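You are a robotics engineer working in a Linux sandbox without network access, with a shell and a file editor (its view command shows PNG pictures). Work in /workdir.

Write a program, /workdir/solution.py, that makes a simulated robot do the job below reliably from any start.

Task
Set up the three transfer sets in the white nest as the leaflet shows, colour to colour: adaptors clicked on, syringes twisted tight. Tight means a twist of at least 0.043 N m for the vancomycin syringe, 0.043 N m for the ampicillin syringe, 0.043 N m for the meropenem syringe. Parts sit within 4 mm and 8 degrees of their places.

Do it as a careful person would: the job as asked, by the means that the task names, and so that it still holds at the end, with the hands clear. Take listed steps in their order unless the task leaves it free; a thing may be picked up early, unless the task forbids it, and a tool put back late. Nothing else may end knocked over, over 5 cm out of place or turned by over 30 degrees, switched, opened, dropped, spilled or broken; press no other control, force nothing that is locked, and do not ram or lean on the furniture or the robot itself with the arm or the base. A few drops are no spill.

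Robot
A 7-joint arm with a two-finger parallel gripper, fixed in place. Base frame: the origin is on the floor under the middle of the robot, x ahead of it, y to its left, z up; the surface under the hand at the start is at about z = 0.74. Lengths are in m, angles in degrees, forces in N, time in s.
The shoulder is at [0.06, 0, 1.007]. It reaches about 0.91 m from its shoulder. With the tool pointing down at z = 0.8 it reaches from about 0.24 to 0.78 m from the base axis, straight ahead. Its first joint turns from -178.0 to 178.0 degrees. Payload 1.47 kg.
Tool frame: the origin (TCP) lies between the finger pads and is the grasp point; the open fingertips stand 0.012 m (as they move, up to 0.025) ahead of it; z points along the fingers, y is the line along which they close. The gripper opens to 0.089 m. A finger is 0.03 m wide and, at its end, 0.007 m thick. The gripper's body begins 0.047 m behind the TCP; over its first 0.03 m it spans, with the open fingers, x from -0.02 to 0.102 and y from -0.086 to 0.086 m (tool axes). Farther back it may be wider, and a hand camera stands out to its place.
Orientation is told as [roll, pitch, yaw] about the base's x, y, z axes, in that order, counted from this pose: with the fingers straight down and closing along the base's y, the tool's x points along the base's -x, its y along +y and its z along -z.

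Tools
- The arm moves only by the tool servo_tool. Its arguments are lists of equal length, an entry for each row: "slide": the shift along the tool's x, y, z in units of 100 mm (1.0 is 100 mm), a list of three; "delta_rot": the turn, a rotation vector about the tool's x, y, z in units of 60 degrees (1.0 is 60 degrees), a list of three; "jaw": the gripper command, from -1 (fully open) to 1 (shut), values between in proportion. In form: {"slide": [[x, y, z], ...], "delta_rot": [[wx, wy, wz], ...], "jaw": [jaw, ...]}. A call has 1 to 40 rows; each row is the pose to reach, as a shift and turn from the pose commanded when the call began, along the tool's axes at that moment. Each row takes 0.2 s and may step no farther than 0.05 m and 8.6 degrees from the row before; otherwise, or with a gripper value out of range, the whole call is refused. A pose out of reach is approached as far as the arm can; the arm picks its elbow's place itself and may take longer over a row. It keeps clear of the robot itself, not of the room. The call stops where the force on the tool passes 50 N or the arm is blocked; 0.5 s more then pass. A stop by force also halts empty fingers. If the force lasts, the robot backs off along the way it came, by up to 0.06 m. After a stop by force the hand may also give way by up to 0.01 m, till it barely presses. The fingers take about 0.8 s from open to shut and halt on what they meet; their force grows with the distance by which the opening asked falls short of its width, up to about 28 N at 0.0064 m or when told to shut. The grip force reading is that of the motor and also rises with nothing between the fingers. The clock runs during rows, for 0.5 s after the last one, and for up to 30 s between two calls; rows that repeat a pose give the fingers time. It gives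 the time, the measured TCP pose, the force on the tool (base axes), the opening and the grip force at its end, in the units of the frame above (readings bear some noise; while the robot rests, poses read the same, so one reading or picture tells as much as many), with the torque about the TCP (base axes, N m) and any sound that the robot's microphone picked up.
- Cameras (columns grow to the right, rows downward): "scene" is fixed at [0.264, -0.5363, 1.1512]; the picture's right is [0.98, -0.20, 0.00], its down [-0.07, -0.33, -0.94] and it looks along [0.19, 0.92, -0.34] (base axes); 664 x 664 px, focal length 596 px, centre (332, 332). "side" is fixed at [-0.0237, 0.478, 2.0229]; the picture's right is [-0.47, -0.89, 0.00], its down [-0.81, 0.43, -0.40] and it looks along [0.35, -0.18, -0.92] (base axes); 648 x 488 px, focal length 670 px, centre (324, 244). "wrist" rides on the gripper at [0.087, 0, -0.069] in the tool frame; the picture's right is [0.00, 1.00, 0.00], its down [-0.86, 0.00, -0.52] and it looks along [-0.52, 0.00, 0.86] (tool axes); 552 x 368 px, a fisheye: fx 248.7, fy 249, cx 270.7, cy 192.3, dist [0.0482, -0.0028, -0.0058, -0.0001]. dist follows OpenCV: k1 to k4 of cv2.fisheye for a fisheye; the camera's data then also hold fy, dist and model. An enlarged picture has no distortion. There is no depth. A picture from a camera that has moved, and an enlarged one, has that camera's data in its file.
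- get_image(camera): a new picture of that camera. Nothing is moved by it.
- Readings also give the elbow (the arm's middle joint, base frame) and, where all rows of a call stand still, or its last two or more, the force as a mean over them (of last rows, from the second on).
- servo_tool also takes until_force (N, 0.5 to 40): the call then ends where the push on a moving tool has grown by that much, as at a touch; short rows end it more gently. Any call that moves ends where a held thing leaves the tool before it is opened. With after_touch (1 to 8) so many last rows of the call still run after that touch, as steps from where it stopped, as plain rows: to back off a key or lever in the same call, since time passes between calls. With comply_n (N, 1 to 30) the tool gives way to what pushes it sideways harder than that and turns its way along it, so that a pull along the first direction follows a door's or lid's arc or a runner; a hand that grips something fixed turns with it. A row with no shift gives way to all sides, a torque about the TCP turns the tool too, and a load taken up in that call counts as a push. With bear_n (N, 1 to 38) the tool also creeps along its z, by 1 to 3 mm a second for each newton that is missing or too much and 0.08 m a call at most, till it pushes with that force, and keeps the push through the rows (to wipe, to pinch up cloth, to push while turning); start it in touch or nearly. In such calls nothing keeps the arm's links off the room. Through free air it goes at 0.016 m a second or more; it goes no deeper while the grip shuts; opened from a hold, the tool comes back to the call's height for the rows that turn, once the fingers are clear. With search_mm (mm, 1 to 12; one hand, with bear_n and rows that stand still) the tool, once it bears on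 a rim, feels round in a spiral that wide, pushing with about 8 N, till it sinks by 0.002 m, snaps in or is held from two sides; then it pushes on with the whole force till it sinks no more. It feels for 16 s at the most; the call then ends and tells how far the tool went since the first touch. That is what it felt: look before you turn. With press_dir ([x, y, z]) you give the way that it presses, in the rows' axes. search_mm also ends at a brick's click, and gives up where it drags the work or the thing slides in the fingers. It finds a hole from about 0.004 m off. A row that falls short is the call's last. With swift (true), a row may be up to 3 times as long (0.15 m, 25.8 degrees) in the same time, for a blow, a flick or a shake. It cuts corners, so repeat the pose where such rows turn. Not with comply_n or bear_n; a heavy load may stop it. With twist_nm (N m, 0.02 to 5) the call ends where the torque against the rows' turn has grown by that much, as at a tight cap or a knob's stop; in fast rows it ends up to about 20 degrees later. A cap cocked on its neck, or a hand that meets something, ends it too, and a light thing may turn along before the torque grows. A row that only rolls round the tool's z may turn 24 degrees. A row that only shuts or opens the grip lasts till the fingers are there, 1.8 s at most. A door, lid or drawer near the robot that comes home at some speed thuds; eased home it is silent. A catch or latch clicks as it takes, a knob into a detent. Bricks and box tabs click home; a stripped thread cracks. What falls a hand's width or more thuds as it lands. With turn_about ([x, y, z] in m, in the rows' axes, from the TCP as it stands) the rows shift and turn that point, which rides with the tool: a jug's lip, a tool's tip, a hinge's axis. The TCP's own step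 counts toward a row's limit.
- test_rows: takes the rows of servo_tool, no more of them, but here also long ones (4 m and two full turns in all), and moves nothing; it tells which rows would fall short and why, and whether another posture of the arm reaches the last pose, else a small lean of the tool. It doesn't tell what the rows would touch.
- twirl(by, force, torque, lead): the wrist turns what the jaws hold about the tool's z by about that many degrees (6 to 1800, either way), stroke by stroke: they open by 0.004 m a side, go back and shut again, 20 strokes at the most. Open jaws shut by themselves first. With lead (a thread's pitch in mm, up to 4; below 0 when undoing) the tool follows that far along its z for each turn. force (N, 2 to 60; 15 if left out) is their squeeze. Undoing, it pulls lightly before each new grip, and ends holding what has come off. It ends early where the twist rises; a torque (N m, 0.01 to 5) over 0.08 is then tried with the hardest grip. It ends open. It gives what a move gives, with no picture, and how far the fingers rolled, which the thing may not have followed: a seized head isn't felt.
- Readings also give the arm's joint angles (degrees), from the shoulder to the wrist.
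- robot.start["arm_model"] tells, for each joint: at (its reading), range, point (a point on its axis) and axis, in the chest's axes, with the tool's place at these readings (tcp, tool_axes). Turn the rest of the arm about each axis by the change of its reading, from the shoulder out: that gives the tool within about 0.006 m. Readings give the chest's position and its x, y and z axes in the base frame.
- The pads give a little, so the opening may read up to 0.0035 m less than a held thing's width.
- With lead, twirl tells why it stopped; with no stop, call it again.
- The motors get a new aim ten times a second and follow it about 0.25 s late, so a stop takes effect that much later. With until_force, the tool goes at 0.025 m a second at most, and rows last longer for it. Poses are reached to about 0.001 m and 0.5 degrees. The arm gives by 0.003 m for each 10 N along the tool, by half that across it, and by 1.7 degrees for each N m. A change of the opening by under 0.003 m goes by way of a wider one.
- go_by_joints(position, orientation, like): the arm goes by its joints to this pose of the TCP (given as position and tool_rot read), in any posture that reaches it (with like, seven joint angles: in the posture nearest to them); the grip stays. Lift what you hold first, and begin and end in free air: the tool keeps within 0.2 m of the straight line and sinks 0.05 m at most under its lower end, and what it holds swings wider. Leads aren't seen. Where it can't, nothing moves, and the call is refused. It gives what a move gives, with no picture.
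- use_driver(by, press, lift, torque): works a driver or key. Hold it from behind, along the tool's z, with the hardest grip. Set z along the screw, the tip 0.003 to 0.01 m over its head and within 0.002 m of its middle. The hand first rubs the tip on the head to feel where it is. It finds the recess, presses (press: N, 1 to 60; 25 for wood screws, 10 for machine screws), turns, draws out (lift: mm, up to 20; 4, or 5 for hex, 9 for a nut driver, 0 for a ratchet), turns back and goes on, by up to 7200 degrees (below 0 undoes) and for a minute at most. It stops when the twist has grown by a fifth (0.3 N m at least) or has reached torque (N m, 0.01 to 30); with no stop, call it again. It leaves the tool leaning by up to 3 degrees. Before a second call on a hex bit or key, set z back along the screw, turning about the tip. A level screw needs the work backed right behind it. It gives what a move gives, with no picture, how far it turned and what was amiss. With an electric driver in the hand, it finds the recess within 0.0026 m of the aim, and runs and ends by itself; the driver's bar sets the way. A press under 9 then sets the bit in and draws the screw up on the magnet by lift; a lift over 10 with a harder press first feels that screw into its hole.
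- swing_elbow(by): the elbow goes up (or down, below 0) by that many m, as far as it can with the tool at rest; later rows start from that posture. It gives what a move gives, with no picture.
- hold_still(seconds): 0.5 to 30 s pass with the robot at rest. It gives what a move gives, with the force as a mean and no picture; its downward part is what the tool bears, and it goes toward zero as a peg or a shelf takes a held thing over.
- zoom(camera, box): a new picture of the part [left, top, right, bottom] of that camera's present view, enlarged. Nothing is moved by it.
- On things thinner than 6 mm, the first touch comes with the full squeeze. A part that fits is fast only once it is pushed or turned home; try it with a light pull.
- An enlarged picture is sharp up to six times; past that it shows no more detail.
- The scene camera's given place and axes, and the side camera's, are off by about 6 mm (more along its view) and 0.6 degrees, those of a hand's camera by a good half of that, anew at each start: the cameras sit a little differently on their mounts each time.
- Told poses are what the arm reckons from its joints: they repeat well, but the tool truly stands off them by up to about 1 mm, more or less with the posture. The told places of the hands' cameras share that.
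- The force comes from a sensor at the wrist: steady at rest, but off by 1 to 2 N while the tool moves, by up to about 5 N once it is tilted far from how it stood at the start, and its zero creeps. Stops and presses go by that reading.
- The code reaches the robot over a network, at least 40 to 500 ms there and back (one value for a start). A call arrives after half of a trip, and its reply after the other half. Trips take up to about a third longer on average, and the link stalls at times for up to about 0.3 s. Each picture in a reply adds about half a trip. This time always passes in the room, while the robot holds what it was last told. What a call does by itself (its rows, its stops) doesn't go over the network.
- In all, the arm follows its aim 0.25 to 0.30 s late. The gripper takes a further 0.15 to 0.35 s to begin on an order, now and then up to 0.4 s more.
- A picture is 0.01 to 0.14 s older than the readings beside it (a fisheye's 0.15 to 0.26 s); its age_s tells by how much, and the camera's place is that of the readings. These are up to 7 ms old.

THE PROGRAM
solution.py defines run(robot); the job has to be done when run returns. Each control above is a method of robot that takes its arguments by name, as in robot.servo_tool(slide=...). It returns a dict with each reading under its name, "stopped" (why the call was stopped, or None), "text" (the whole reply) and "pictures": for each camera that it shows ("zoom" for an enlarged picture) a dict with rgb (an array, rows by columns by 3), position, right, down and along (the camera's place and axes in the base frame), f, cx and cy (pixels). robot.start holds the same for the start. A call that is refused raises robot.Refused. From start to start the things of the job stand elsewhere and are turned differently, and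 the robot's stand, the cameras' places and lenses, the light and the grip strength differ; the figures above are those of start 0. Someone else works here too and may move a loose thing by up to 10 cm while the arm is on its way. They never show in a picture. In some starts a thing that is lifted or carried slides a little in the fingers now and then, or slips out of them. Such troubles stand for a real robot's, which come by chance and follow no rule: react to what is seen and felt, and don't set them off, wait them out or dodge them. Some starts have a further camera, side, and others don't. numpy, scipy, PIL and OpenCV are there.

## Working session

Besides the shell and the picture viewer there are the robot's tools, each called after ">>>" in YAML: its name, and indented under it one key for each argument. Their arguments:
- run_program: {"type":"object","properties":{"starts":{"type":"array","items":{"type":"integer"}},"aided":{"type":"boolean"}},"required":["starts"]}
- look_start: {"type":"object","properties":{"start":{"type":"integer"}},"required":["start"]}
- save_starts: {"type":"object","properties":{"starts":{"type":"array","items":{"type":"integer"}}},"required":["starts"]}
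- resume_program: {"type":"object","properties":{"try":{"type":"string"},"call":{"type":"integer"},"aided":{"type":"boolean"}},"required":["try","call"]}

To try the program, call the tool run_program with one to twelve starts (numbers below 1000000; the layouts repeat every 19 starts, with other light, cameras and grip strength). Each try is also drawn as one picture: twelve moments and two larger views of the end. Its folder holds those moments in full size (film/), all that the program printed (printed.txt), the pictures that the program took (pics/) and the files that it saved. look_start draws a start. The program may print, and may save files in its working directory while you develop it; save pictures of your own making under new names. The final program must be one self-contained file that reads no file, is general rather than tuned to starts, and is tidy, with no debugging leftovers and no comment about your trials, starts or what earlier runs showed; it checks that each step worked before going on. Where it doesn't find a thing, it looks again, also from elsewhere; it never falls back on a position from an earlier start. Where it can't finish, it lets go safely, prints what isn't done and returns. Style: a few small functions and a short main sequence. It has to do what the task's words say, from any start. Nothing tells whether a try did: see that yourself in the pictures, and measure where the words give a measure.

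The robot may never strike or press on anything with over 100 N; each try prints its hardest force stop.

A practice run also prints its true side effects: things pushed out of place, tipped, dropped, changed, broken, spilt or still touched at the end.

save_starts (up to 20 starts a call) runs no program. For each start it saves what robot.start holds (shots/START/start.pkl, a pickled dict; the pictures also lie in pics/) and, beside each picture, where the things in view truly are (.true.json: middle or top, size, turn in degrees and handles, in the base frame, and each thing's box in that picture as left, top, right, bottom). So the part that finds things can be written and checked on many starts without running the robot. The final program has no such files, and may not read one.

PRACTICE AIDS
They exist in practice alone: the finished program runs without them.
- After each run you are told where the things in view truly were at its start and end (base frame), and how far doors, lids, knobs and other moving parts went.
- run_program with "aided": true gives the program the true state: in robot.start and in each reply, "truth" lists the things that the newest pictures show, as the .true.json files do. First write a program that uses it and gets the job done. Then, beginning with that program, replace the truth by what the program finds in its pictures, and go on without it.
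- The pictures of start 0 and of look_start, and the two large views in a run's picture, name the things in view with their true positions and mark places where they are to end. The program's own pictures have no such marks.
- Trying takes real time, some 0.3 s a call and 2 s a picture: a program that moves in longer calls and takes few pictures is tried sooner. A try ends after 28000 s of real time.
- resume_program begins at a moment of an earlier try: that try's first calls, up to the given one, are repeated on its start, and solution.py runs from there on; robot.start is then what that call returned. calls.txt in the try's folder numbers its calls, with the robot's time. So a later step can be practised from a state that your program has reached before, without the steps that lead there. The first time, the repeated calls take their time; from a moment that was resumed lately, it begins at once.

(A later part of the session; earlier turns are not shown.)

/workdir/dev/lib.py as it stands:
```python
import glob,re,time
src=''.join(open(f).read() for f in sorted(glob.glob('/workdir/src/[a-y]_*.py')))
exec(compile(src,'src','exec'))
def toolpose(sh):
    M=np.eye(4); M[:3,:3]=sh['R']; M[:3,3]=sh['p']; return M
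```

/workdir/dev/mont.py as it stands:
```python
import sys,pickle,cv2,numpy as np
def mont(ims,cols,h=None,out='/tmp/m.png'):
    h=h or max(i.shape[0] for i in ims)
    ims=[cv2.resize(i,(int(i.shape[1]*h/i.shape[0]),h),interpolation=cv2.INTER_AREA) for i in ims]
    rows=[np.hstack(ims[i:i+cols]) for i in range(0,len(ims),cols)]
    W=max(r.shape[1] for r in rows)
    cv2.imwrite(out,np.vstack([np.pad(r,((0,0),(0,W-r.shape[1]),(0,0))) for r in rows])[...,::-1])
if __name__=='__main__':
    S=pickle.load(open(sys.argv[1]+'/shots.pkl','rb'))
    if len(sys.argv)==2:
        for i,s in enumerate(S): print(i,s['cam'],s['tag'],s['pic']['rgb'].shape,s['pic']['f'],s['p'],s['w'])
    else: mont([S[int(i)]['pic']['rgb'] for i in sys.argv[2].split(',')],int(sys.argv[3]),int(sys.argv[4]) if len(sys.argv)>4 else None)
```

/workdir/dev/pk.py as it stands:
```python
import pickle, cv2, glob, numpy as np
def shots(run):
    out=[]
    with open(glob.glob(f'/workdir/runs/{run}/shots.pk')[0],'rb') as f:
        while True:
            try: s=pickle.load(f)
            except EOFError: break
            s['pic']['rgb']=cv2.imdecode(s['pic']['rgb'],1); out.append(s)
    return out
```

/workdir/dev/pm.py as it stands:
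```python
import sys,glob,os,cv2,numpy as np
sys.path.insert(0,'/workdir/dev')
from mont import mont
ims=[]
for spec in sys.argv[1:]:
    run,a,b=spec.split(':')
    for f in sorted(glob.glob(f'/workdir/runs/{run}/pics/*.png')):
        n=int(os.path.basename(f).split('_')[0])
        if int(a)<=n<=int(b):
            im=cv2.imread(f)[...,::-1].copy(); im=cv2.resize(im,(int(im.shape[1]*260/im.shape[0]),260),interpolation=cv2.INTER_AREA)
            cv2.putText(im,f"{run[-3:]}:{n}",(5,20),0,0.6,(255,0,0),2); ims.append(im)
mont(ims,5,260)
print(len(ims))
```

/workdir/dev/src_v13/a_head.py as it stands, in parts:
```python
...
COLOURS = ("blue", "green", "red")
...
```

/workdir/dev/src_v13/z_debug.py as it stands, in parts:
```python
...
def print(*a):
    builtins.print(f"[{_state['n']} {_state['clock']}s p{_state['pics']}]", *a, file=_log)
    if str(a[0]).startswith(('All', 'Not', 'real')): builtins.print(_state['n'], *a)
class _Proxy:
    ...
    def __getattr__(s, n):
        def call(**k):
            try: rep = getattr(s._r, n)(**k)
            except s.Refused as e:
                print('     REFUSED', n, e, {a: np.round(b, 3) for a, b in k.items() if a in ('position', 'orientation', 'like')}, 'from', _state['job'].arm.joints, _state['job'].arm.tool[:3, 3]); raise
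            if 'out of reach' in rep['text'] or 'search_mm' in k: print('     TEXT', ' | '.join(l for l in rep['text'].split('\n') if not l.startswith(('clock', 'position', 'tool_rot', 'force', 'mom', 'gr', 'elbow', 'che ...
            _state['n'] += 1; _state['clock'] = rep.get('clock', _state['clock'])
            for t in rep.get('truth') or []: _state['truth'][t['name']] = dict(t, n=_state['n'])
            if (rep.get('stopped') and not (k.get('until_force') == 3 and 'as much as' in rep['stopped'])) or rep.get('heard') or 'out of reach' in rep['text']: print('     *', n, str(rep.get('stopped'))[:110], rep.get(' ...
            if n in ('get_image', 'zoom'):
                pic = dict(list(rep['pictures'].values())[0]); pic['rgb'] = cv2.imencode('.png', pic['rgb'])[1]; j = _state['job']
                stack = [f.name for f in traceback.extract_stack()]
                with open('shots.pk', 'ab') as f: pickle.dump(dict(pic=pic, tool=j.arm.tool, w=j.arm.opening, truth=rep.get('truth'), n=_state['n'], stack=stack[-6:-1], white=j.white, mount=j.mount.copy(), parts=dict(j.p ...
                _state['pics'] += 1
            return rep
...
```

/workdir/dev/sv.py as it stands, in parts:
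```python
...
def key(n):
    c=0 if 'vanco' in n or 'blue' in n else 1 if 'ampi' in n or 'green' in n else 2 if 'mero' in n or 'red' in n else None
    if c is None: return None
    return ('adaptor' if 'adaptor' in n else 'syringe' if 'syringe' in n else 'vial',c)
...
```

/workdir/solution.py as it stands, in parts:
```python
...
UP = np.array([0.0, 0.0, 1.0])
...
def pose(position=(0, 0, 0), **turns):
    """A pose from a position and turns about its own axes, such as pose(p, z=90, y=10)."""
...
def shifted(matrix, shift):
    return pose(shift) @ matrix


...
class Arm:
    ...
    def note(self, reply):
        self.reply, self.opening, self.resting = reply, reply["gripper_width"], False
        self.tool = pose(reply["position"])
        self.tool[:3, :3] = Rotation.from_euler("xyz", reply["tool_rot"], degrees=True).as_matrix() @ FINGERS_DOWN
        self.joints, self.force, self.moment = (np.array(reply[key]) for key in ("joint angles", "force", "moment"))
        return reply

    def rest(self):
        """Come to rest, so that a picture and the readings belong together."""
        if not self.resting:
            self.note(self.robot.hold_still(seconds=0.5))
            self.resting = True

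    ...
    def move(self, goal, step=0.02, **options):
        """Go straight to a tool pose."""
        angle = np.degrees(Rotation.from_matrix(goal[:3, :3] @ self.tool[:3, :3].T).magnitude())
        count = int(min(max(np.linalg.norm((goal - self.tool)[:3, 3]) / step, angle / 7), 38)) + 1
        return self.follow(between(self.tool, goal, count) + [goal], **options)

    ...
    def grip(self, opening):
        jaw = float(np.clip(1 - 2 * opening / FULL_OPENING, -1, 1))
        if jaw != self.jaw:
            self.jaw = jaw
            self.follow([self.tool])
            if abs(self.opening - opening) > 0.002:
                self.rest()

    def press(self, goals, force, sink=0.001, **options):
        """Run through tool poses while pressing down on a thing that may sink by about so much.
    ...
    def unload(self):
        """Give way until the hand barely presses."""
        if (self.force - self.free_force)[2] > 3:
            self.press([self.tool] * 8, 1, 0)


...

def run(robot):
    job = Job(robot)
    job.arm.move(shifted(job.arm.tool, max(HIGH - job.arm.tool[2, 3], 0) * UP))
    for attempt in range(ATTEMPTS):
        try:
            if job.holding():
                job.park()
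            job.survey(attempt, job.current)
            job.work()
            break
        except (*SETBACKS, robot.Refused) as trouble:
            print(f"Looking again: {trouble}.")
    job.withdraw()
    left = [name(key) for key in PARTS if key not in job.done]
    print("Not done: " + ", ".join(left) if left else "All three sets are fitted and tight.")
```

>>> run_program:
  starts: [209,228,205,217,218,202,203,204,206,207,208,210]

```text
start 209: the program ran to its end; ended at 1045 s after 592 calls; force stops 0; side effects: none; picture: runs/048_start209/film.png
truly, at the start (base frame, m): vial nest middle [0.468, 0.022, 0.755], turned -176.0 degrees; open vancomycin vial middle [0.429, 0.159, 0.776], turned -133.0 degrees; open ampicillin vial middle [0.428, 0.531, 0.776], turned -113.0 degrees; open meropenem vial middle [0.551, 0.163, 0.776], turned -167.0 degrees; blue vial adaptor middle [0.333, 0.262, 0.758], turned -158.0 degrees; vancomycin syringe middle [0.625, 0.53, 0.797], turned 11.0 degrees; green vial adaptor middle [0.422, 0.423, 0.764], turned 21.0 degrees; ampicillin syringe middle [0.717, 0.473, 0.797], turned -167.0 degrees; red vial adaptor middle [0.634, 0.315, 0.761], turned 115.0 degrees; meropenem syringe middle [0.464, 0.314, 0.803], turned -169.0 degrees; transfer set board middle [0.52, 0.375, 0.763], turned -90.0 degrees
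truly, at the end (base frame, m): vial nest middle [0.468, 0.022, 0.755], turned -176.0 degrees; open vancomycin vial middle [0.544, 0.022, 0.787], turned 88.0 degrees; open ampicillin vial middle [0.47, 0.016, 0.787], turned 106.0 degrees; open meropenem vial middle [0.394, 0.01, 0.787], turned 71.0 degrees; blue vial adaptor middle [0.544, 0.022, 0.832], turned 54.0 degrees; vancomycin syringe middle [0.544, 0.022, 0.9], turned -175.0 degrees; green vial adaptor middle [0.47, 0.016, 0.832], turned -119.0 degrees; ampicillin syringe middle [0.47, 0.016, 0.9], turned 5.0 degrees; red vial adaptor middle [0.394, 0.01, 0.832], turned -167.0 degrees; meropenem syringe middle [0.394, 0.01, 0.9], turned 5.0 degrees; transfer batch leaflet middle [0.762, 0.141, 0.873], turned -90.0 degrees
The red syringe is tight: the last twist was 0.090 N m.
The blue syringe is tight: the last twist was 0.100 N m.
The green syringe is tight: the last twist was 0.070 N m.
All three sets are fitted and tight.

start 228: the program ran to its end; ended at 970 s after 587 calls; force stops 0; side effects: none; picture: runs/048_start228/film.png
truly, at the start (base frame, m): vial nest middle [0.468, 0.022, 0.755], turned -176.0 degrees; open vancomycin vial middle [0.429, 0.159, 0.776], turned -133.0 degrees; open ampicillin vial middle [0.428, 0.531, 0.776], turned -113.0 degrees; open meropenem vial middle [0.551, 0.163, 0.776], turned -167.0 degrees; blue vial adaptor middle [0.333, 0.262, 0.758], turned -158.0 degrees; vancomycin syringe middle [0.625, 0.53, 0.797], turned 11.0 degrees; green vial adaptor middle [0.422, 0.423, 0.764], turned 21.0 degrees; ampicillin syringe middle [0.717, 0.473, 0.797], turned -167.0 degrees; red vial adaptor middle [0.634, 0.315, 0.761], turned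 115.0 degrees; meropenem syringe middle [0.464, 0.314, 0.803], turned -169.0 degrees
truly, at the end (base frame, m): vial nest middle [0.468, 0.022, 0.755], turned -176.0 degrees; open vancomycin vial middle [0.544, 0.021, 0.787], turned 86.0 degrees; open ampicillin vial middle [0.469, 0.015, 0.787], turned 106.0 degrees; open meropenem vial middle [0.394, 0.01, 0.787], turned 52.0 degrees; blue vial adaptor middle [0.544, 0.021, 0.832], turned 42.0 degrees; vancomycin syringe middle [0.544, 0.021, 0.9], turned -175.0 degrees; green vial adaptor middle [0.469, 0.015, 0.832], turned -109.0 degrees; ampicillin syringe middle [0.469, 0.016, 0.9], turned 4.0 degrees; red vial adaptor middle [0.394, 0.01, 0.832], turned -180.0 degrees; meropenem syringe middle [0.394, 0.01, 0.9], turned 4.0 degrees; transfer batch leaflet middle [0.762, 0.141, 0.873], turned -90.0 degrees
The red syringe is tight: the last twist was 0.099 N m.
The blue syringe is tight: the last twist was 0.080 N m.
The green syringe is tight: the last twist was 0.100 N m.
All three sets are fitted and tight.

start 205: the program ran to its end; ended at 979 s after 559 calls; force stops 0; side effects: none; picture: runs/048_start205/film.png
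truly, at the start (base frame, m): vial nest middle [0.69, -0.04, 0.755], turned -90.0 degrees; open vancomycin vial middle [0.6, -0.042, 0.776], turned -108.0 degrees; open ampicillin vial middle [0.766, -0.069, 0.776], turned 0.0 degrees; open meropenem vial middle [0.529, 0.302, 0.776], turned 76.0 degrees; blue vial adaptor middle [0.596, 0.015, 0.758], turned -30.0 degrees; vancomycin syringe middle [0.881, 0.294, 0.797], turned 125.0 degrees; green vial adaptor middle [0.64, 0.406, 0.758], turned 167.0 degrees; ampicillin syringe middle [0.623, 0.047, 0.754], turned 107.0 degrees; red vial adaptor middle [0.765, 0.383, 0.758], turned -59.0 degrees; meropenem syringe middle [0.532, 0.23, 0.797], turned -116.0 degrees
truly, at the end (base frame, m): vial nest middle [0.69, -0.04, 0.755], turned -90.0 degrees; open vancomycin vial middle [0.697, 0.036, 0.787], turned 157.0 degrees; open ampicillin vial middle [0.697, -0.04, 0.787], turned 138.0 degrees; open meropenem vial middle [0.697, -0.114, 0.787], turned 170.0 degrees; blue vial adaptor middle [0.697, 0.036, 0.832], turned -81.0 degrees; vancomycin syringe middle [0.697, 0.035, 0.9], turned -90.0 degrees; green vial adaptor middle [0.697, -0.04, 0.832], turned -43.0 degrees; ampicillin syringe middle [0.697, -0.04, 0.9], turned -90.0 degrees; red vial adaptor middle [0.697, -0.114, 0.832], turned 77.0 degrees; meropenem syringe middle [0.697, -0.114, 0.9], turned -90.0 degrees
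The red syringe is tight: the last twist was 0.099 N m.
The green syringe is tight: the last twist was 0.109 N m.
The blue syringe is tight: the last twist was 0.100 N m.
All three sets are fitted and tight.

start 217: the program ran to its end; ended at 900 s after 529 calls; force stops 0; side effects: none; picture: runs/048_start217/film.png
truly, at the start (base frame, m): vial nest middle [0.578, 0.062, 0.755], turned -140.0 degrees; open vancomycin vial middle [0.33, 0.183, 0.761], turned -50.0 degrees; open ampicillin vial middle [0.446, 0.426, 0.776], turned 170.0 degrees; open meropenem vial middle [0.356, 0.343, 0.776], turned -164.0 degrees; blue vial adaptor middle [0.552, 0.197, 0.764], turned -138.0 degrees; vancomycin syringe middle [0.486, 0.117, 0.803], turned -57.0 degrees; green vial adaptor middle [0.531, 0.4, 0.758], turned -142.0 degrees; ampicillin syringe middle [0.774, 0.063, 0.797], turned -2.0 degrees; red vial adaptor middle [0.726, -0.03, 0.758], turned 56.0 degrees; meropenem syringe middle [0.417, 0.277, 0.803], turned -24.0 degrees; transfer set board middle [0.491, 0.244, 0.763], turned -45.0 degrees
truly, at the end (base frame, m): vial nest middle [0.578, 0.062, 0.755], turned -140.0 degrees; open vancomycin vial middle [0.639, 0.106, 0.787], turned -70.0 degrees; open ampicillin vial middle [0.583, 0.057, 0.787], turned 32.0 degrees; open meropenem vial middle [0.526, 0.009, 0.787], turned 29.0 degrees; blue vial adaptor middle [0.639, 0.106, 0.832], turned 111.0 degrees; vancomycin syringe middle [0.639, 0.106, 0.9], turned -140.0 degrees; green vial adaptor middle [0.583, 0.057, 0.832], turned 93.0 degrees; ampicillin syringe middle [0.583, 0.057, 0.9], turned -140.0 degrees; red vial adaptor middle [0.526, 0.009, 0.832], turned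 -24.0 degrees; meropenem syringe middle [0.526, 0.009, 0.9], turned -140.0 degrees; transfer set board middle [0.491, 0.244, 0.763], turned -45.0 degrees
The blue syringe is tight: the last twist was 0.101 N m.
The red syringe is tight: the last twist was 0.100 N m.
The green syringe is tight: the last twist was 0.131 N m.
All three sets are fitted and tight.

start 218: the program ran to its end; ended at 958 s after 526 calls; force stops 0; side effects: none; picture: runs/048_start218/film.png
truly, at the start (base frame, m): vial nest middle [0.715, 0.017, 0.755], turned -141.0 degrees; open vancomycin vial middle [0.342, 0.343, 0.776], turned 127.0 degrees; open ampicillin vial middle [0.497, 0.115, 0.782], turned 53.0 degrees; open meropenem vial middle [0.509, 0.29, 0.782], turned -55.0 degrees; blue vial adaptor middle [0.52, 0.523, 0.758], turned -23.0 degrees; vancomycin syringe middle [0.664, 0.219, 0.797], turned 113.0 degrees; green vial adaptor middle [0.277, 0.234, 0.758], turned -112.0 degrees; ampicillin syringe middle [0.55, 0.386, 0.797], turned 116.0 degrees; red vial adaptor middle [0.54, 0.066, 0.758], turned 130.0 degrees; meropenem syringe middle [0.452, 0.187, 0.803], turned -61.0 degrees; transfer set board middle [0.492, 0.244, 0.763], turned -45.0 degrees
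truly, at the end (base frame, m): vial nest middle [0.715, 0.017, 0.755], turned -141.0 degrees; open vancomycin vial middle [0.778, 0.06, 0.787], turned 33.0 degrees; open ampicillin vial middle [0.72, 0.012, 0.787], turned 4.0 degrees; open meropenem vial middle [0.661, -0.035, 0.787], turned -150.0 degrees; blue vial adaptor middle [0.778, 0.06, 0.832], turned -119.0 degrees; vancomycin syringe middle [0.778, 0.059, 0.9], turned 39.0 degrees; green vial adaptor middle [0.72, 0.012, 0.832], turned 121.0 degrees; ampicillin syringe middle [0.72, 0.012, 0.9], turned -141.0 degrees; red vial adaptor middle [0.661, -0.035, 0.832], turned 48.0 degrees; meropenem syringe middle [0.66, -0.035, 0.9], turned -141.0 degrees; transfer set board middle [0.492, 0.244, 0.763], turned -45.0 degrees
The blue syringe is tight: the last twist was 0.102 N m.
The red syringe is tight: the last twist was 0.089 N m.
The green syringe is tight: the last twist was 0.091 N m.
All three sets are fitted and tight.

start 202: the program ran to its end; ended at 905 s after 492 calls; force stops 0; side effects: none; picture: runs/048_start202/film.png
truly, at the start (base frame, m): vial nest middle [0.616, 0.088, 0.755], turned -113.0 degrees; open vancomycin vial middle [0.469, 0.191, 0.776], turned 12.0 degrees; open ampicillin vial middle [0.631, 0.294, 0.779], turned -164.0 degrees; open meropenem vial middle [0.658, 0.602, 0.776], turned 112.0 degrees; blue vial adaptor middle [0.423, 0.46, 0.758], turned -65.0 degrees; vancomycin syringe middle [0.569, 0.263, 0.797], turned 97.0 degrees; green vial adaptor middle [0.554, 0.573, 0.758], turned 142.0 degrees; ampicillin syringe middle [0.397, 0.292, 0.797], turned 11.0 degrees; red vial adaptor middle [0.515, 0.367, 0.764], turned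 21.0 degrees; meropenem syringe middle [0.413, 0.349, 0.797], turned 118.0 degrees; transfer batch leaflet middle [0.818, 0.233, 0.873], turned -91.0 degrees
truly, at the end (base frame, m): vial nest middle [0.616, 0.088, 0.755], turned -113.0 degrees; open vancomycin vial middle [0.651, 0.156, 0.787], turned -39.0 degrees; open ampicillin vial middle [0.622, 0.087, 0.787], turned 132.0 degrees; open meropenem vial middle [0.593, 0.018, 0.787], turned 93.0 degrees; blue vial adaptor middle [0.651, 0.156, 0.832], turned -163.0 degrees; vancomycin syringe middle [0.652, 0.155, 0.9], turned -113.0 degrees; green vial adaptor middle [0.622, 0.087, 0.832], turned 45.0 degrees; ampicillin syringe middle [0.622, 0.086, 0.9], turned -113.0 degrees; red vial adaptor middle [0.593, 0.017, 0.832], turned -76.0 degrees; meropenem syringe middle [0.593, 0.017, 0.9], turned -113.0 degrees
The blue syringe is tight: the last twist was 0.120 N m.
The green syringe is tight: the last twist was 0.113 N m.
The red syringe is tight: the last twist was 0.111 N m.
All three sets are fitted and tight.

start 203: the program ran to its end; ended at 1564 s after 779 calls; force stops 0; side effects: none; picture: runs/048_start203/film.png
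truly, at the start (base frame, m): vial nest middle [0.691, 0.005, 0.755], turned 123.0 degrees; open vancomycin vial middle [0.441, 0.298, 0.782], turned -127.0 degrees; open ampicillin vial middle [0.391, 0.379, 0.776], turned 4.0 degrees; open meropenem vial middle [0.49, 0.153, 0.782], turned -42.0 degrees; blue vial adaptor middle [0.384, 0.162, 0.758], turned 87.0 degrees; vancomycin syringe middle [0.451, 0.425, 0.797], turned 53.0 degrees; green vial adaptor middle [0.608, 0.385, 0.758], turned -163.0 degrees; ampicillin syringe middle [0.334, 0.309, 0.797], turned -157.0 degrees; red vial adaptor middle [0.541, 0.197, 0.764], turned 7.0 degrees; meropenem syringe middle [0.616, 0.327, 0.779], turned 28.0 degrees; transfer set board middle [0.491, 0.244, 0.763], turned -45.0 degrees; transfer batch leaflet middle [0.84, 0.248, 0.873], turned -49.0 degrees
truly, at the end (base frame, m): vial nest middle [0.691, 0.005, 0.755], turned 123.0 degrees; open vancomycin vial middle [0.727, -0.062, 0.787], turned -29.0 degrees; open ampicillin vial middle [0.686, 0.001, 0.787], turned 177.0 degrees; open meropenem vial middle [0.645, 0.065, 0.787], turned 172.0 degrees; blue vial adaptor middle [0.727, -0.061, 0.832], turned -180.0 degrees; vancomycin syringe middle [0.727, -0.061, 0.9], turned 124.0 degrees; green vial adaptor middle [0.686, 0.001, 0.832], turned -99.0 degrees; ampicillin syringe middle [0.686, 0.002, 0.9], turned -57.0 degrees; red vial adaptor middle [0.645, 0.065, 0.832], turned -143.0 degrees; meropenem syringe middle [0.645, 0.065, 0.9], turned 123.0 degrees; transfer set board middle [0.491, 0.244, 0.763], turned -45.0 degrees
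Looking again: the blue vial slipped out.
Looking again: the red syringe is not where it was thought to be.
Looking again: the red syringe is not where it was thought to be.
The green syringe is tight: the last twist was 0.100 N m.
The blue syringe is tight: the last twist was 0.091 N m.
The red syringe is tight: the last twist was 0.111 N m.
All three sets are fitted and tight.

start 204: the program ran to its end; ended at 1279 s after 630 calls; force stops 0; side effects: none; picture: runs/048_start204/film.png
truly, at the start (base frame, m): vial nest middle [0.496, 0.473, 0.755], turned -121.0 degrees; open vancomycin vial middle [0.002, 0.407, 0.78], turned -134.0 degrees; open ampicillin vial middle [0.084, 0.729, 0.776], turned 139.0 degrees; open meropenem vial middle [0.189, 0.329, 0.776], turned 97.0 degrees; blue vial adaptor middle [0.317, 0.308, 0.758], turned 156.0 degrees; vancomycin syringe middle [0.336, 0.432, 0.797], turned -51.0 degrees; green vial adaptor middle [-0.01, 0.611, 0.758], turned 102.0 degrees; ampicillin syringe middle [0.078, 0.335, 0.797], turned 177.0 degrees; red vial adaptor middle [0.272, 0.565, 0.758], turned 128.0 degrees; meropenem syringe middle [0.348, 0.561, 0.797], turned -7.0 degrees
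truly, at the end (base frame, m): vial nest middle [0.496, 0.473, 0.755], turned -121.0 degrees; open vancomycin vial middle [0.54, 0.535, 0.787], turned 58.0 degrees; open ampicillin vial middle [0.502, 0.47, 0.787], turned 37.0 degrees; open meropenem vial middle [0.464, 0.405, 0.787], turned -50.0 degrees; blue vial adaptor middle [0.54, 0.535, 0.832], turned 66.0 degrees; vancomycin syringe middle [0.54, 0.535, 0.9], turned 60.0 degrees; green vial adaptor middle [0.502, 0.47, 0.832], turned -49.0 degrees; ampicillin syringe middle [0.502, 0.47, 0.9], turned 60.0 degrees; red vial adaptor middle [0.464, 0.405, 0.832], turned -68.0 degrees; meropenem syringe middle [0.464, 0.406, 0.9], turned -120.0 degrees; transfer set board middle [0.125, 0.47, 0.763], turned 0.0 degrees
The blue syringe is tight: the last twist was 0.064 N m.
The red syringe is tight: the last twist was 0.099 N m.
The green syringe is tight: the last twist was 0.100 N m.
All three sets are fitted and tight.

start 206: the program ran to its end; ended at 1075 s after 576 calls; force stops 0; side effects: none; picture: runs/048_start206/film.png
truly, at the start (base frame, m): vial nest middle [0.597, 0.15, 0.755], turned 35.0 degrees; open vancomycin vial middle [0.466, 0.328, 0.78], turned 163.0 degrees; open ampicillin vial middle [0.495, 0.194, 0.776], turned 143.0 degrees; open meropenem vial middle [0.255, 0.409, 0.782], turned -117.0 degrees; blue vial adaptor middle [0.554, 0.323, 0.758], turned -15.0 degrees; vancomycin syringe middle [0.248, 0.499, 0.797], turned -122.0 degrees; green vial adaptor middle [0.436, 0.558, 0.758], turned -122.0 degrees; ampicillin syringe middle [0.403, 0.175, 0.797], turned -120.0 degrees; red vial adaptor middle [0.358, 0.572, 0.758], turned -13.0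 degrees; meropenem syringe middle [0.327, 0.275, 0.803], turned -70.0 degrees
truly, at the end (base frame, m): vial nest middle [0.597, 0.15, 0.755], turned 35.0 degrees; open vancomycin vial middle [0.533, 0.113, 0.787], turned 67.0 degrees; open ampicillin vial middle [0.595, 0.155, 0.787], turned 46.0 degrees; open meropenem vial middle [0.655, 0.199, 0.787], turned 86.0 degrees; blue vial adaptor middle [0.533, 0.113, 0.832], turned -101.0 degrees; vancomycin syringe middle [0.532, 0.112, 0.9], turned 35.0 degrees; green vial adaptor middle [0.595, 0.155, 0.832], turned 46.0 degrees; ampicillin syringe middle [0.594, 0.155, 0.9], turned 35.0 degrees; red vial adaptor middle [0.655, 0.199, 0.832], turned -159.0 degrees; meropenem syringe middle [0.655, 0.199, 0.9], turned 35.0 degrees; transfer batch leaflet middle [0.689, 0.398, 0.873], turned -47.0 degrees; transfer set board middle [0.35, 0.385, 0.763], turned -45.0 degrees
The green syringe is tight: the last twist was 0.109 N m.
The red syringe is tight: the last twist was 0.110 N m.
The blue syringe is tight: the last twist was 0.121 N m.
All three sets are fitted and tight.

start 207: the program ran to its end; ended at 972 s after 553 calls; force stops 0; side effects: none; picture: runs/048_start207/film.png
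truly, at the start (base frame, m): vial nest middle [0.522, -0.001, 0.755], turned 97.0 degrees; open vancomycin vial middle [0.361, 0.373, 0.776], turned -45.0 degrees; open ampicillin vial middle [0.404, 0.23, 0.78], turned 59.0 degrees; open meropenem vial middle [0.601, 0.159, 0.761], turned -169.0 degrees; blue vial adaptor middle [0.414, 0.471, 0.758], turned 2.0 degrees; vancomycin syringe middle [0.619, 0.076, 0.797], turned 159.0 degrees; green vial adaptor middle [0.415, 0.153, 0.758], turned -98.0 degrees; ampicillin syringe middle [0.408, 0.091, 0.797], turned -11.0 degrees; red vial adaptor middle [0.586, 0.486, 0.758], turned -105.0 degrees; meropenem syringe middle [0.491, 0.335, 0.803], turned -173.0 degrees; transfer batch leaflet middle [0.77, 0.1, 0.873], turned -90.0 degrees
truly, at the end (base frame, m): vial nest middle [0.522, -0.001, 0.755], turned 97.0 degrees; open vancomycin vial middle [0.526, -0.077, 0.787], turned -157.0 degrees; open ampicillin vial middle [0.515, -0.001, 0.787], turned 145.0 degrees; open meropenem vial middle [0.507, 0.073, 0.787], turned 172.0 degrees; blue vial adaptor middle [0.525, -0.077, 0.832], turned -110.0 degrees; vancomycin syringe middle [0.525, -0.077, 0.9], turned 97.0 degrees; green vial adaptor middle [0.515, -0.001, 0.832], turned -1.0 degrees; ampicillin syringe middle [0.515, -0.001, 0.9], turned 97.0 degrees; red vial adaptor middle [0.507, 0.073, 0.832], turned 179.0 degrees; meropenem syringe middle [0.506, 0.073, 0.9], turned 97.0 degrees; transfer batch leaflet middle [0.77, 0.1, 0.873], turned -90.0 degrees
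The green syringe is tight: the last twist was 0.010 N m.
The blue syringe is tight: the last twist was 0.089 N m.
The red syringe is tight: the last twist was 0.121 N m.
All three sets are fitted and tight.

start 208: the program ran to its end; ended at 1188 s after 637 calls; force stops 0; side effects: none; picture: runs/048_start208/film.png
truly, at the start (base frame, m): vial nest middle [0.351, 0.326, 0.755], turned -126.0 degrees; open vancomycin vial middle [-0.014, 0.696, 0.776], turned 169.0 degrees; open ampicillin vial middle [0.282, 0.501, 0.776], turned 120.0 degrees; open meropenem vial middle [-0.032, 0.582, 0.776], turned -158.0 degrees; blue vial adaptor middle [0.246, 0.37, 0.758], turned 6.0 degrees; vancomycin syringe middle [0.116, 0.656, 0.804], turned 40.0 degrees; green vial adaptor middle [0.208, 0.414, 0.758], turned 108.0 degrees; ampicillin syringe middle [0.195, 0.78, 0.75], turned -15.0 degrees; red vial adaptor middle [0.062, 0.482, 0.758], turned 104.0 degrees; meropenem syringe middle [0.023, 0.521, 0.797], turned -165.0 degrees; transfer batch leaflet middle [0.473, 0.598, 0.873], turned -40.0 degrees; transfer set board middle [0.138, 0.597, 0.763], turned -45.0 degrees
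truly, at the end (base frame, m): vial nest middle [0.351, 0.326, 0.755], turned -126.0 degrees; open vancomycin vial middle [0.4, 0.385, 0.787], turned 4.0 degrees; open ampicillin vial middle [0.356, 0.324, 0.787], turned 14.0 degrees; open meropenem vial middle [0.313, 0.263, 0.787], turned 51.0 degrees; blue vial adaptor middle [0.4, 0.385, 0.832], turned -133.0 degrees; vancomycin syringe middle [0.4, 0.385, 0.9], turned -125.0 degrees; green vial adaptor middle [0.356, 0.324, 0.832], turned -2.0 degrees; ampicillin syringe middle [0.357, 0.323, 0.9], turned -125.0 degrees; red vial adaptor middle [0.313, 0.263, 0.832], turned 67.0 degrees; meropenem syringe middle [0.313, 0.262, 0.9], turned 55.0 degrees; transfer batch leaflet middle [0.473, 0.598, 0.873], turned -40.0 degrees
The red syringe is tight: the last twist was 0.110 N m.
The blue syringe is tight: the last twist was 0.130 N m.
The green syringe is tight: the last twist was 0.101 N m.
All three sets are fitted and tight.

start 210: the program ran to its end; ended at 1214 s after 634 calls; force stops 0; side effects: none; picture: runs/048_start210/film.png
truly, at the start (base frame, m): vial nest middle [0.728, 0.012, 0.755], turned -101.0 degrees; open vancomycin vial middle [0.406, 0.124, 0.776], turned -52.0 degrees; open ampicillin vial middle [0.567, 0.092, 0.776], turned 103.0 degrees; open meropenem vial middle [0.355, 0.243, 0.782], turned 65.0 degrees; blue vial adaptor middle [0.461, 0.419, 0.758], turned -135.0 degrees; vancomycin syringe middle [0.447, 0.083, 0.797], turned 20.0 degrees; green vial adaptor middle [0.61, 0.447, 0.758], turned 99.0 degrees; ampicillin syringe middle [0.398, 0.402, 0.797], turned 43.0 degrees; red vial adaptor middle [0.525, -0.02, 0.758], turned -158.0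 degrees; meropenem syringe middle [0.513, 0.378, 0.797], turned 19.0 degrees
truly, at the end (base frame, m): vial nest middle [0.728, 0.012, 0.755], turned -101.0 degrees; open vancomycin vial middle [0.748, 0.085, 0.787], turned 105.0 degrees; open ampicillin vial middle [0.733, 0.01, 0.787], turned 35.0 degrees; open meropenem vial middle [0.72, -0.062, 0.787], turned 10.0 degrees; blue vial adaptor middle [0.748, 0.085, 0.832], turned 126.0 degrees; vancomycin syringe middle [0.748, 0.085, 0.9], turned -101.0 degrees; green vial adaptor middle [0.733, 0.01, 0.832], turned 149.0 degrees; ampicillin syringe middle [0.734, 0.011, 0.9], turned -100.0 degrees; red vial adaptor middle [0.72, -0.062, 0.832], turned 159.0 degrees; meropenem syringe middle [0.72, -0.062, 0.9], turned -101.0 degrees; transfer set board middle [0.491, 0.244, 0.763], turned -45.0 degrees
Looking again: the fingers did not get hold of the blue adaptor.
The blue syringe is tight: the last twist was 0.122 N m.
The green syringe is tight: the last twist was 0.110 N m.
The red syringe is tight: the last twist was 0.128 N m.
All three sets are fitted and tight.
```

```bash
cd /workdir; python3 - <<'EOF'
import re,glob
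L=[l.split() for l in open('runs/048_start207/calls.txt') if l[0].isdigit()]
t=[float(l[1]) for l in L]
print(' '.join(f"{l[0]}:{l[3][:2]}{t[i]-t[i-1]:.1f}" for i,l in enumerate(L) if 262<i<375))
print()
for f in sorted(glob.glob('runs/0[2-4]*/log.txt')):
    S=[re.sub(r'^\[.*?\]\s*','',l) for l in open(f)]
    for i,l in enumerate(S):
        m=re.match(r'stroke (\d+) 16 twist (\S+) (\d+)',l)
        if m and int(m.group(3))>470 and (float(m.group(2))<0.065 or int(m.group(1))<12): print(f.split('/')[1],S[i-1][:32].strip(),'|',l[:32].strip(),'|',S[i+1][:32].strip())
EOF
ls runs/048_start207/film
```

```text
264:se1.0 265:se1.1 266:se1.1 267:se1.9 268:se3.0 269:se2.3 270:se1.5 271:se1.7 272:se1.4 273:go1.2 274:ho1.1 275:zo0.2 276:zo0.2 277:go2.9 278:ho1.1 279:zo0.1 280:zo0.3 281:go6.3 282:go1.1 283:ho1.1 284:zo0.1 285:go2.3 286:go4.3 287:ho1.2 288:zo0.1 289:se3.1 290:go5.3 291:go1.6 292:ho1.1 293:zo0.2 294:se1.5 295:se2.3 296:se1.5 297:ho1.1 298:se1.5 299:ho1.1 300:go2.3 301:go1.8 302:ho1.2 303:zo0.1 304:zo2.5 305:se1.5 306:se1.1 307:se1.1 308:se1.1 309:se1.8 310:se3.1 311:se2.3 312:se1.3 313:se1.6 314:se1.5 315:go1.3 316:ho1.1 317:zo0.1 318:zo0.3 319:go2.8 320:ho1.1 321:zo0.2 322:zo0.3 323:go7.7 324:ho1.1 325:zo0.2 326:go2.8 327:ho1.1 328:zo0.1 329:se3.1 330:go2.2 331:ho1.1 332:zo0.2 333:se1.5 334:se2.5 335:se1.5 336:ho1.1 337:se1.5 338:ho1.1 339:go2.3 340:go1.2 341:ho1.1 342:zo0.2 343:zo0.3 344:se1.5 345:se2.0 346:ho1.1 347:zo0.2 348:se4.9 349:se2.2 350:se1.3 351:se1.7 352:se1.3 353:go2.7 354:ho1.1 355:zo0.2 356:zo0.2 357:go2.8 358:ho1.2 359:zo0.1 360:zo0.3 361:se3.3 362:go4.5 363:se1.3 364:se2.5 365:se1.5 366:ho1.1 367:se6.5 368:se2.3 369:se1.2 370:se1.7 371:go4.7 372:se1.4 373:se2.5 374:se1.4 375:ho1.2

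032_start44 stroke 169 16 twist 0.078 544 [- | stroke 11 16 twist 0.13 554 [-0. | nest votes 796 791 868 [0.3 0.3]
032_start44 stroke 169 16 twist 0.141 543 [- | stroke 11 16 twist 0.101 554 [-0 | nest votes 758 736 822 [0.5 0.1]
032_start44 stroke 169 16 twist 0.111 544 [- | stroke 11 16 twist 0.079 554 [-0 | nest votes 708 681 786 [0.7 0.4]
033_start39 stroke 169 16 twist 0.11 528 [ 0 | stroke 11 16 twist 0.103 539 [-1 | nest votes 872 873 928 [ 0.1 -0.
033_start52 stroke 94 16 twist 0.122 532 [-0 | stroke 7 16 twist 0.071 539 [ 0. | nest votes 836 835 905 [-0. -0.]
033_start52 stroke 169 16 twist 0.09 544 [-0 | stroke 11 16 twist 0.11 555 [-0. | nest votes 708 659 766 [-0.5 -0.
033_start52 stroke 169 16 twist 0.11 544 [-0 | stroke 11 16 twist 0.069 555 [ 0 | nest votes 673 663 772 [-0.1 -0.
033_start54 stroke 169 16 twist 0.099 543 [- | stroke 11 16 twist 0.088 553 [-0 | nest votes 857 860 938 [-0.1 -0.
033_start54 stroke 169 16 twist 0.11 544 [-0 | stroke 11 16 twist 0.11 555 [-1. | nest votes 811 798 915 [-0.2  0.
033_start54 stroke 169 16 twist 0.111 543 [- | stroke 11 16 twist 0.11 554 [-0. | nest votes 754 692 828 [ 0.3 -0.
033_start56 stroke 169 16 twist 0.127 542 [- | stroke 11 16 twist 0.109 553 [-2 | nest votes 734 645 787 [-0.3  0.
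033_start56 stroke 169 16 twist 0.1 529 [-1. | stroke 11 16 twist 0.129 539 [-1 | nest votes 681 685 742 [0.1 0.1]
033_start58 stroke 169 16 twist 0.101 530 [- | stroke 11 16 twist 0.112 540 [-1 | nest votes 877 867 931 [0.3 0. ]
034_start63 stroke 169 16 twist 0.15 543 [-1 | stroke 11 16 twist 0.11 553 [-0. | nest votes 782 804 878 [-0.4 -0.
034_start63 stroke 169 16 twist 0.13 543 [-0 | stroke 11 16 twist 0.08 554 [ 0. | nest votes 751 700 838 [ 0.  -0.
034_start63 stroke 169 16 twist 0.13 542 [-1 | stroke 11 16 twist 0.099 554 [-0 | nest votes 688 672 791 [ 0.  -0.
035_start71 stroke 94 16 twist 0.09 531 [ 0. | stroke 7 16 twist 0.094 539 [-2. | nest votes 846 812 908 [ 0.5 -0.
035_start71 stroke 169 16 twist 0.101 545 [- | stroke 11 16 twist 0.008 555 [-2 | nest votes 718 706 781 [-0.4  0.
035_start71 stroke 169 16 twist 0.12 543 [-1 | stroke 11 16 twist 0.119 554 [-2 | nest votes 587 591 667 [ 0.  -0.
035_start73 stroke 169 16 twist 0.11 543 [-1 | stroke 11 16 twist 0.121 554 [-0 | nest votes 815 809 876 [-0.4 -0.
035_start73 stroke 169 16 twist 0.099 543 [- | stroke 11 16 twist 0.1 553 [-1.3 | nest votes 738 720 797 [-0.6 -0.
035_start73 stroke 169 16 twist 0.109 543 [- | stroke 11 16 twist 0.1 554 [-0.4 | nest votes 685 675 747 [-0.2 -0.
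035_start75 stroke 169 16 twist 0.109 543 [- | stroke 11 16 twist 0.1 554 [-0.9 | nest votes 840 803 900 [-0.3  0.
035_start77 stroke 169 16 twist 0.092 530 [- | stroke 11 16 twist 0.048 540 [-1 | nest votes 868 869 931 [ 0.1 -0.
00_0s.png
01_33s.png
02_68s.png
03_127s.png
04_158s.png
05_225s.png
06_300s.png
07_419s.png
08_523s.png
09_721s.png
10_846s.png
11_972s.png
```

View /workdir/runs/048_start203/film.png

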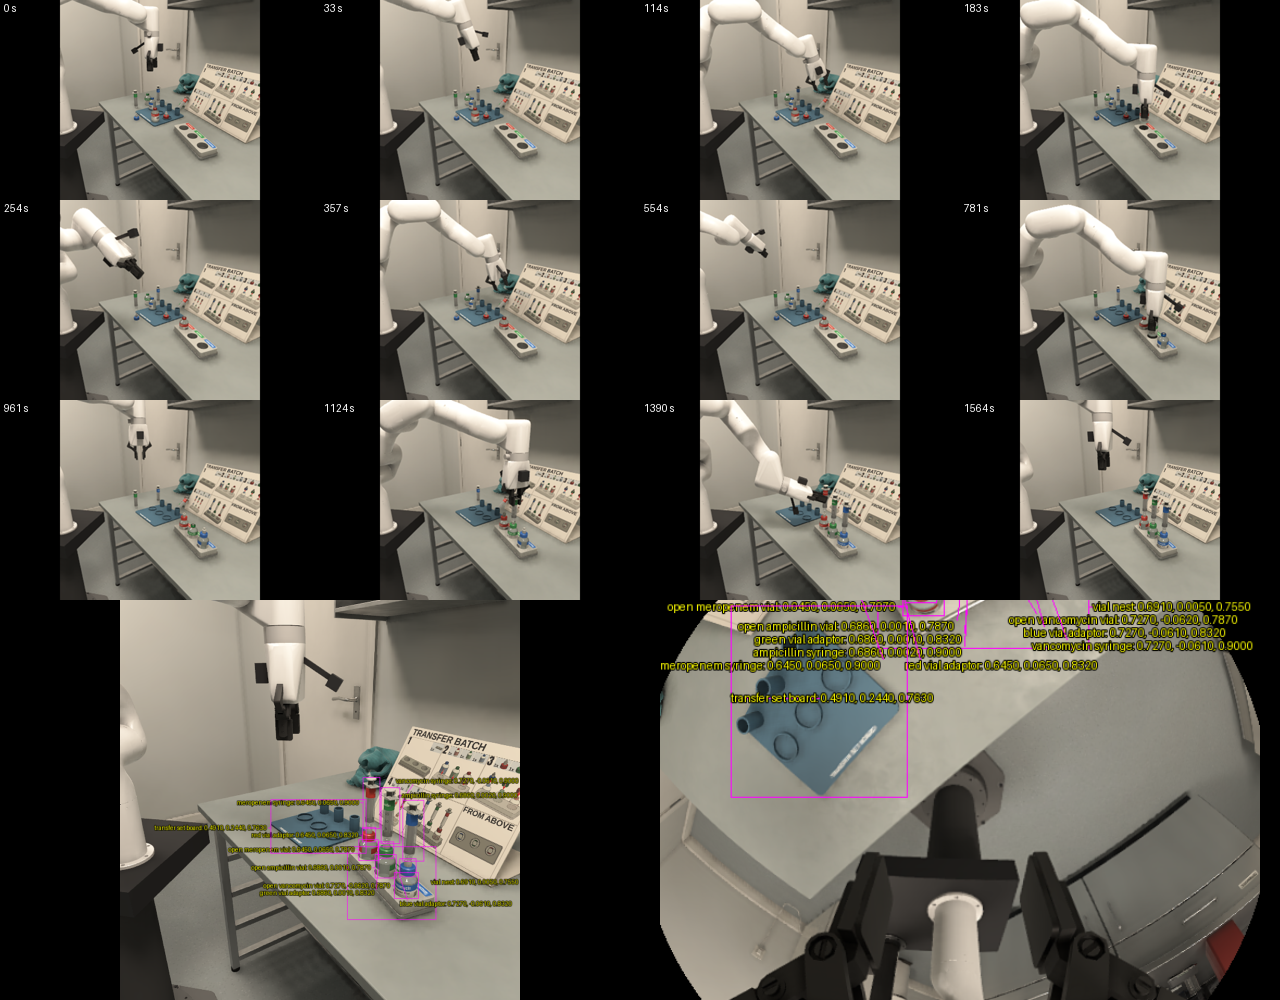

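```bash
cd /workdir/dev && grep -n -B6 -A3 "stroke 11 16 twist 0.008" ../runs/035_start71/log.txt | cut -c1-170; cat > t34.py <<'EOF'
from sv import *
import re
rows=[]
for f in sorted(glob.glob('/workdir/runs/03[3-5]*/shots.pk'))+sorted(glob.glob('/workdir/runs/047*/shots.pk')):
    run=f.split('/')[-2]; S=shots(run)
    L=open(f.replace('shots.pk','log.txt')).read()
    last={COLOURS.index(c):float(x) for c,x in re.findall(r'The (\w+) syringe is tight: the last twist was (\S+)',L)}
    for c in range(3):
        before=end=None
        for s in S:
            T={key(t['name']):t for t in s['truth'] or []}
            if ('syringe',c) in T and ('adaptor',c) in T:
                rel=T['syringe',c]['yaw']-T['adaptor',c]['yaw']
                if s['key']==('syringe',c): before=rel
                end=rel
        if before is not None: rows.append((run,c,round((before-end)%360),last.get(c)))
import collections
print(sorted(collections.Counter(r[2] for r in rows).items()))
for r in rows:
    if r[0] in('035_start71','035_start77') or r[3] is not None and r[3]<0.075: print(r)
EOF
python3 t34.py; cd ..; python3 - <<'EOF'
L=[l.split() for l in open('runs/048_start207/calls.txt') if l[0].isdigit()]
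t=[float(l[1]) for l in L]
print(' '.join(f"{l[0]}:{l[3][:2]}{t[i]-t[i-1]:.1f}" for i,l in enumerate(L) if 360<i<410))
EOF
```

```text
159-[444 800.9s p97]   INSPECT s2 err [ 1.3 -0.2 -0.1] lean 0.3/0 yaw 0
160-[454 826.9s p97]    stroke 169 16 twist 0.021 183 [-0.9 -1.7 16.2] None [-0.1954 -1.7254 -1.6979]
161-[463 846.8s p97]    stroke 12 16 twist 0.001 196 [-2.2 -1.3 16.9] None [-0.2893 -1.0946 -0.3096]
162-[472 867.4s p97]    stroke 169 16 twist 0.009 365 [-1.9 -1.6 16.1] None [ 0.2577 -0.0561 -1.4913]
163-[481 887.3s p97]    stroke 11 16 twist 0.0 376 [-0.9 -0.6 16.6] None [ 0.2316 -0.412  -0.0912]
164-[490 907.8s p97]    stroke 169 16 twist 0.101 545 [-1.7 -1.2 17.5] None [-0.3958  0.2348 -0.8082]
165:[499 928.2s p97]    stroke 11 16 twist 0.008 555 [-2.  -0.9 16.9] None [-0.4418  0.7955 -0.0917]
166-[508 938.0s p101]    nest votes 718 706 781 [-0.4  0. ]
167-[508 938.0s p101]    backing ('syringe', 2) 0.78
168-[508 938.0s p101]   INSPECT s2 err [ 0.8  0.  -0.5] lean 0.4/0 yaw 0
[(88, 2), (89, 24), (90, 74), (91, 16), (92, 1)]
('035_start71', 0, 90, None)
('035_start71', 1, 90, None)
('035_start71', 2, 89, None)
('035_start77', 0, 90, None)
('035_start77', 1, 90, None)
('035_start77', 2, 91, None)
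362:go4.5 363:se1.3 364:se2.5 365:se1.5 366:ho1.1 367:se6.5 368:se2.3 369:se1.2 370:se1.7 371:go4.7 372:se1.4 373:se2.5 374:se1.4 375:ho1.2 376:se6.5 377:se2.2 378:se1.3 379:se1.7 380:go4.7 381:se1.2 382:se2.3 383:se1.3 384:ho1.2 385:se6.6 386:se2.3 387:se1.5 388:se1.7 389:se1.4 390:go2.8 391:ho1.2 392:zo0.1 393:zo0.3 394:go2.8 395:ho1.1 396:zo0.2 397:zo0.2 398:go6.4 399:go1.0 400:ho1.2 401:zo0.1 402:go4.1 403:go1.1 404:ho1.1 405:zo0.2 406:se2.8 407:go1.6 408:go2.0 409:ho1.2 410:zo0.1
```

```bash
cd /workdir && python3 - <<'EOF'
src=open('/tmp/final_v13.py').read()
src=src[:src.index('def run(robot):')]+'''
class Probe(Arm):
    def __init__(self, robot):
        self.robot, self.jaw = robot, 1.0
        self.note(robot.start); self.free_force = np.zeros(3)
def run(robot):
    arm = Probe(robot)
    def show(tag): print(tag, 'F', arm.force, 'M', arm.moment, 'p', arm.reply['position'], arm.reply['tool_rot'], 'q7', arm.joints[6], 'w', arm.opening, arm.reply.get('heard'), arm.reply['stopped'])
    def truth():
        for t in robot.get_image(camera='scene').get('truth') or []:
            if 'ampi' in t['name'] or 'green' in t['name']: print('   ', t['name'], t['centre'], t['yaw'], t['tilt'])
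    show('end of stroke'); truth()
    arm.rest(); show('rest')
    axis = pose((0.515, -0.001, 0.9))
    def turn(a, force):
        arm.press([axis @ pose(z=x) @ np.linalg.inv(axis) @ arm.tool for x in np.linspace(0, a, int(abs(a) / 6) + 3)], force)
    arm.unload(); show('unloaded')
    arm.grip(0.035); show('open')
    arm.move(axis @ pose(z=90) @ np.linalg.inv(axis) @ shifted(arm.tool, 0 * UP)) if False else None
    arm.grip(0); show('shut')
    for a in (-6, -6, -6):
        turn(a, 16); show(f'turn {a}')
    truth()
    arm.unload(); show('unloaded'); arm.grip(0.035); show('open')
'''
open('solution.py','w').write(src)
EOF
python3 -c "import solution"
```

```text
(no output)
```

>>> resume_program:
  try: "048_start207"
  call: 385
  aided: true

```text
start 207: the program ran to its end; ended at 700 s after 12 calls; force stops 0; side effects: none; picture: runs/049_start207/film.png
truly, at the start (base frame, m): vial nest middle [0.522, -0.001, 0.755], turned 97.0 degrees; open vancomycin vial middle [0.361, 0.373, 0.776], turned -45.0 degrees; open ampicillin vial middle [0.404, 0.23, 0.78], turned 59.0 degrees; open meropenem vial middle [0.601, 0.159, 0.761], turned -169.0 degrees; blue vial adaptor middle [0.414, 0.471, 0.758], turned 2.0 degrees; vancomycin syringe middle [0.619, 0.076, 0.797], turned 159.0 degrees; green vial adaptor middle [0.415, 0.153, 0.758], turned -98.0 degrees; ampicillin syringe middle [0.408, 0.091, 0.797], turned -11.0 degrees; red vial adaptor middle [0.586, 0.486, 0.758], turned -105.0 degrees; meropenem syringe middle [0.491, 0.335, 0.803], turned -173.0 degrees; transfer batch leaflet middle [0.77, 0.1, 0.873], turned -90.0 degrees
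truly, at the end (base frame, m): vial nest middle [0.522, -0.001, 0.755], turned 97.0 degrees; open vancomycin vial middle [0.524, -0.076, 0.787], turned -113.0 degrees; open ampicillin vial middle [0.517, -0.001, 0.787], turned 129.0 degrees; open meropenem vial middle [0.506, 0.073, 0.787], turned -145.0 degrees; blue vial adaptor middle [0.524, -0.076, 0.832], turned -65.0 degrees; vancomycin syringe middle [0.619, 0.076, 0.797], turned 159.0 degrees; green vial adaptor middle [0.516, -0.001, 0.832], turned -18.0 degrees; ampicillin syringe middle [0.516, -0.001, 0.9], turned 79.0 degrees; red vial adaptor middle [0.506, 0.073, 0.832], turned -137.0 degrees; meropenem syringe middle [0.491, 0.335, 0.803], turned -173.0 degrees; transfer batch leaflet middle [0.77, 0.1, 0.873], turned -90.0 degrees; transfer set board middle [0.52, 0.326, 0.763], turned -90.0 degrees
end of stroke F [-0.5  0.1 16.3] M [-0.11  0.01  0.  ] p [0.514, -0.0026, 0.9394] [-0.9, 0.2, 97.3] q7 82.6 w 0.0207 None None
    open ampicillin vial [0.516, -0.002, 0.787] 145.0 0
    green vial adaptor [0.516, -0.002, 0.832] -1.0 1
    ampicillin syringe [0.515, -0.002, 0.9] 97.0 1
rest F [-0.3 -0.1 16. ] M [-0.06 -0.04 -0.01] p [0.5141, -0.0026, 0.9394] [-0.9, 0.2, 97.2] q7 82.7 w 0.0207 None None
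unloaded F [-0.2  0.   0.9] M [-0.02 -0.1   0.  ] p [0.5146, -0.0019, 0.9396] [0.0, 0.1, 97.3] q7 82.6 w 0.0207 None None
open F [-0.3 -0.2  0.3] M [ 0.02 -0.07 -0.01] p [0.5147, -0.0019, 0.9396] [0.1, 0.1, 97.3] q7 82.6 w 0.0348 None None
shut F [-0.2  0.   0.1] M [ 0.   -0.06 -0.01] p [0.5147, -0.0019, 0.9396] [0.0, 0.1, 97.3] q7 82.6 w 0.0207 None None
turn -6 F [-1.5  0.  16.8] M [-0.06  0.09  0.09] p [0.5145, -0.0022, 0.9393] [-0.6, -0.1, 91.4] q7 88.4 w 0.0207 None None
turn -6 F [-1.1  0.1 18.1] M [0.01 0.04 0.08] p [0.5142, -0.0022, 0.9392] [-0.8, -0.1, 85.7] q7 94.1 w 0.0207 None None
turn -6 F [ 0.   0.4 16.5] M [ 0.06 -0.06  0.07] p [0.5141, -0.0012, 0.9394] [-0.9, 0.2, 79.5] q7 100.8 w 0.0207 None None
    open ampicillin vial [0.516, -0.001, 0.787] 130.0 0
    green vial adaptor [0.516, -0.001, 0.832] -18.0 1
    ampicillin syringe [0.515, -0.001, 0.9] 79.0 1
unloaded F [-0.1  0.2  0.4] M [-0.01 -0.14 -0.01] p [0.5153, -0.002, 0.9395] [-0.3, 0.1, 79.4] q7 100.6 w 0.0207 None None
open F [-0.3  0.   0. ] M [-0.01 -0.06 -0.01] p [0.5153, -0.002, 0.9395] [-0.2, 0.1, 79.4] q7 100.6 w 0.0348 None None
```

```bash
cd /workdir && cp solution.py dev/probe207.py && cp /tmp/final_v13.py solution.py
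```

```text
(no output)
```

```bash
cd /workdir && ls runs/048_start203/pics | grep png | sed 's/.png//' | head -90 | tr '\n' ' '
```

```text
000_scene 000_side 000_wrist 004_scene 009_wrist 013_wrist 016_wrist 020_wrist 024_wrist 027_wrist 031_wrist 035_wrist 038_wrist 042_wrist 045_wrist 049_wrist 055_zoom 059_zoom 062_zoom 066_zoom 070_zoom 074_zoom 078_zoom 082_zoom 085_zoom 090_zoom 101_zoom 102_zoom 112_zoom 113_zoom 117_zoom 118_zoom 121_zoom 125_zoom 129_zoom 137_scene 140_wrist 143_wrist 146_wrist 150_wrist 153_wrist 156_wrist 159_wrist 163_wrist 166_wrist 169_wrist 172_wrist 176_wrist 181_zoom 184_zoom 187_zoom 191_zoom 194_zoom 198_zoom 201_zoom 205_zoom 208_zoom 209_scene 213_wrist 216_wrist 219_wrist 222_wrist 226_wrist 229_wrist 232_wrist 235_wrist 238_wrist 241_wrist 245_wrist 248_wrist 251_wrist 254_wrist 257_wrist 262_zoom 265_zoom 268_zoom 271_zoom 275_zoom 278_zoom 281_zoom 285_zoom 288_zoom 289_scene 293_wrist 297_wrist 300_wrist 303_wrist 307_wrist 310_wrist 313_wrist 
```

```bash
cd /workdir && python3 dev/pm.py 048_start203:121:129 048_start203:191:208 048_start203:271:288
```

```text
15
```

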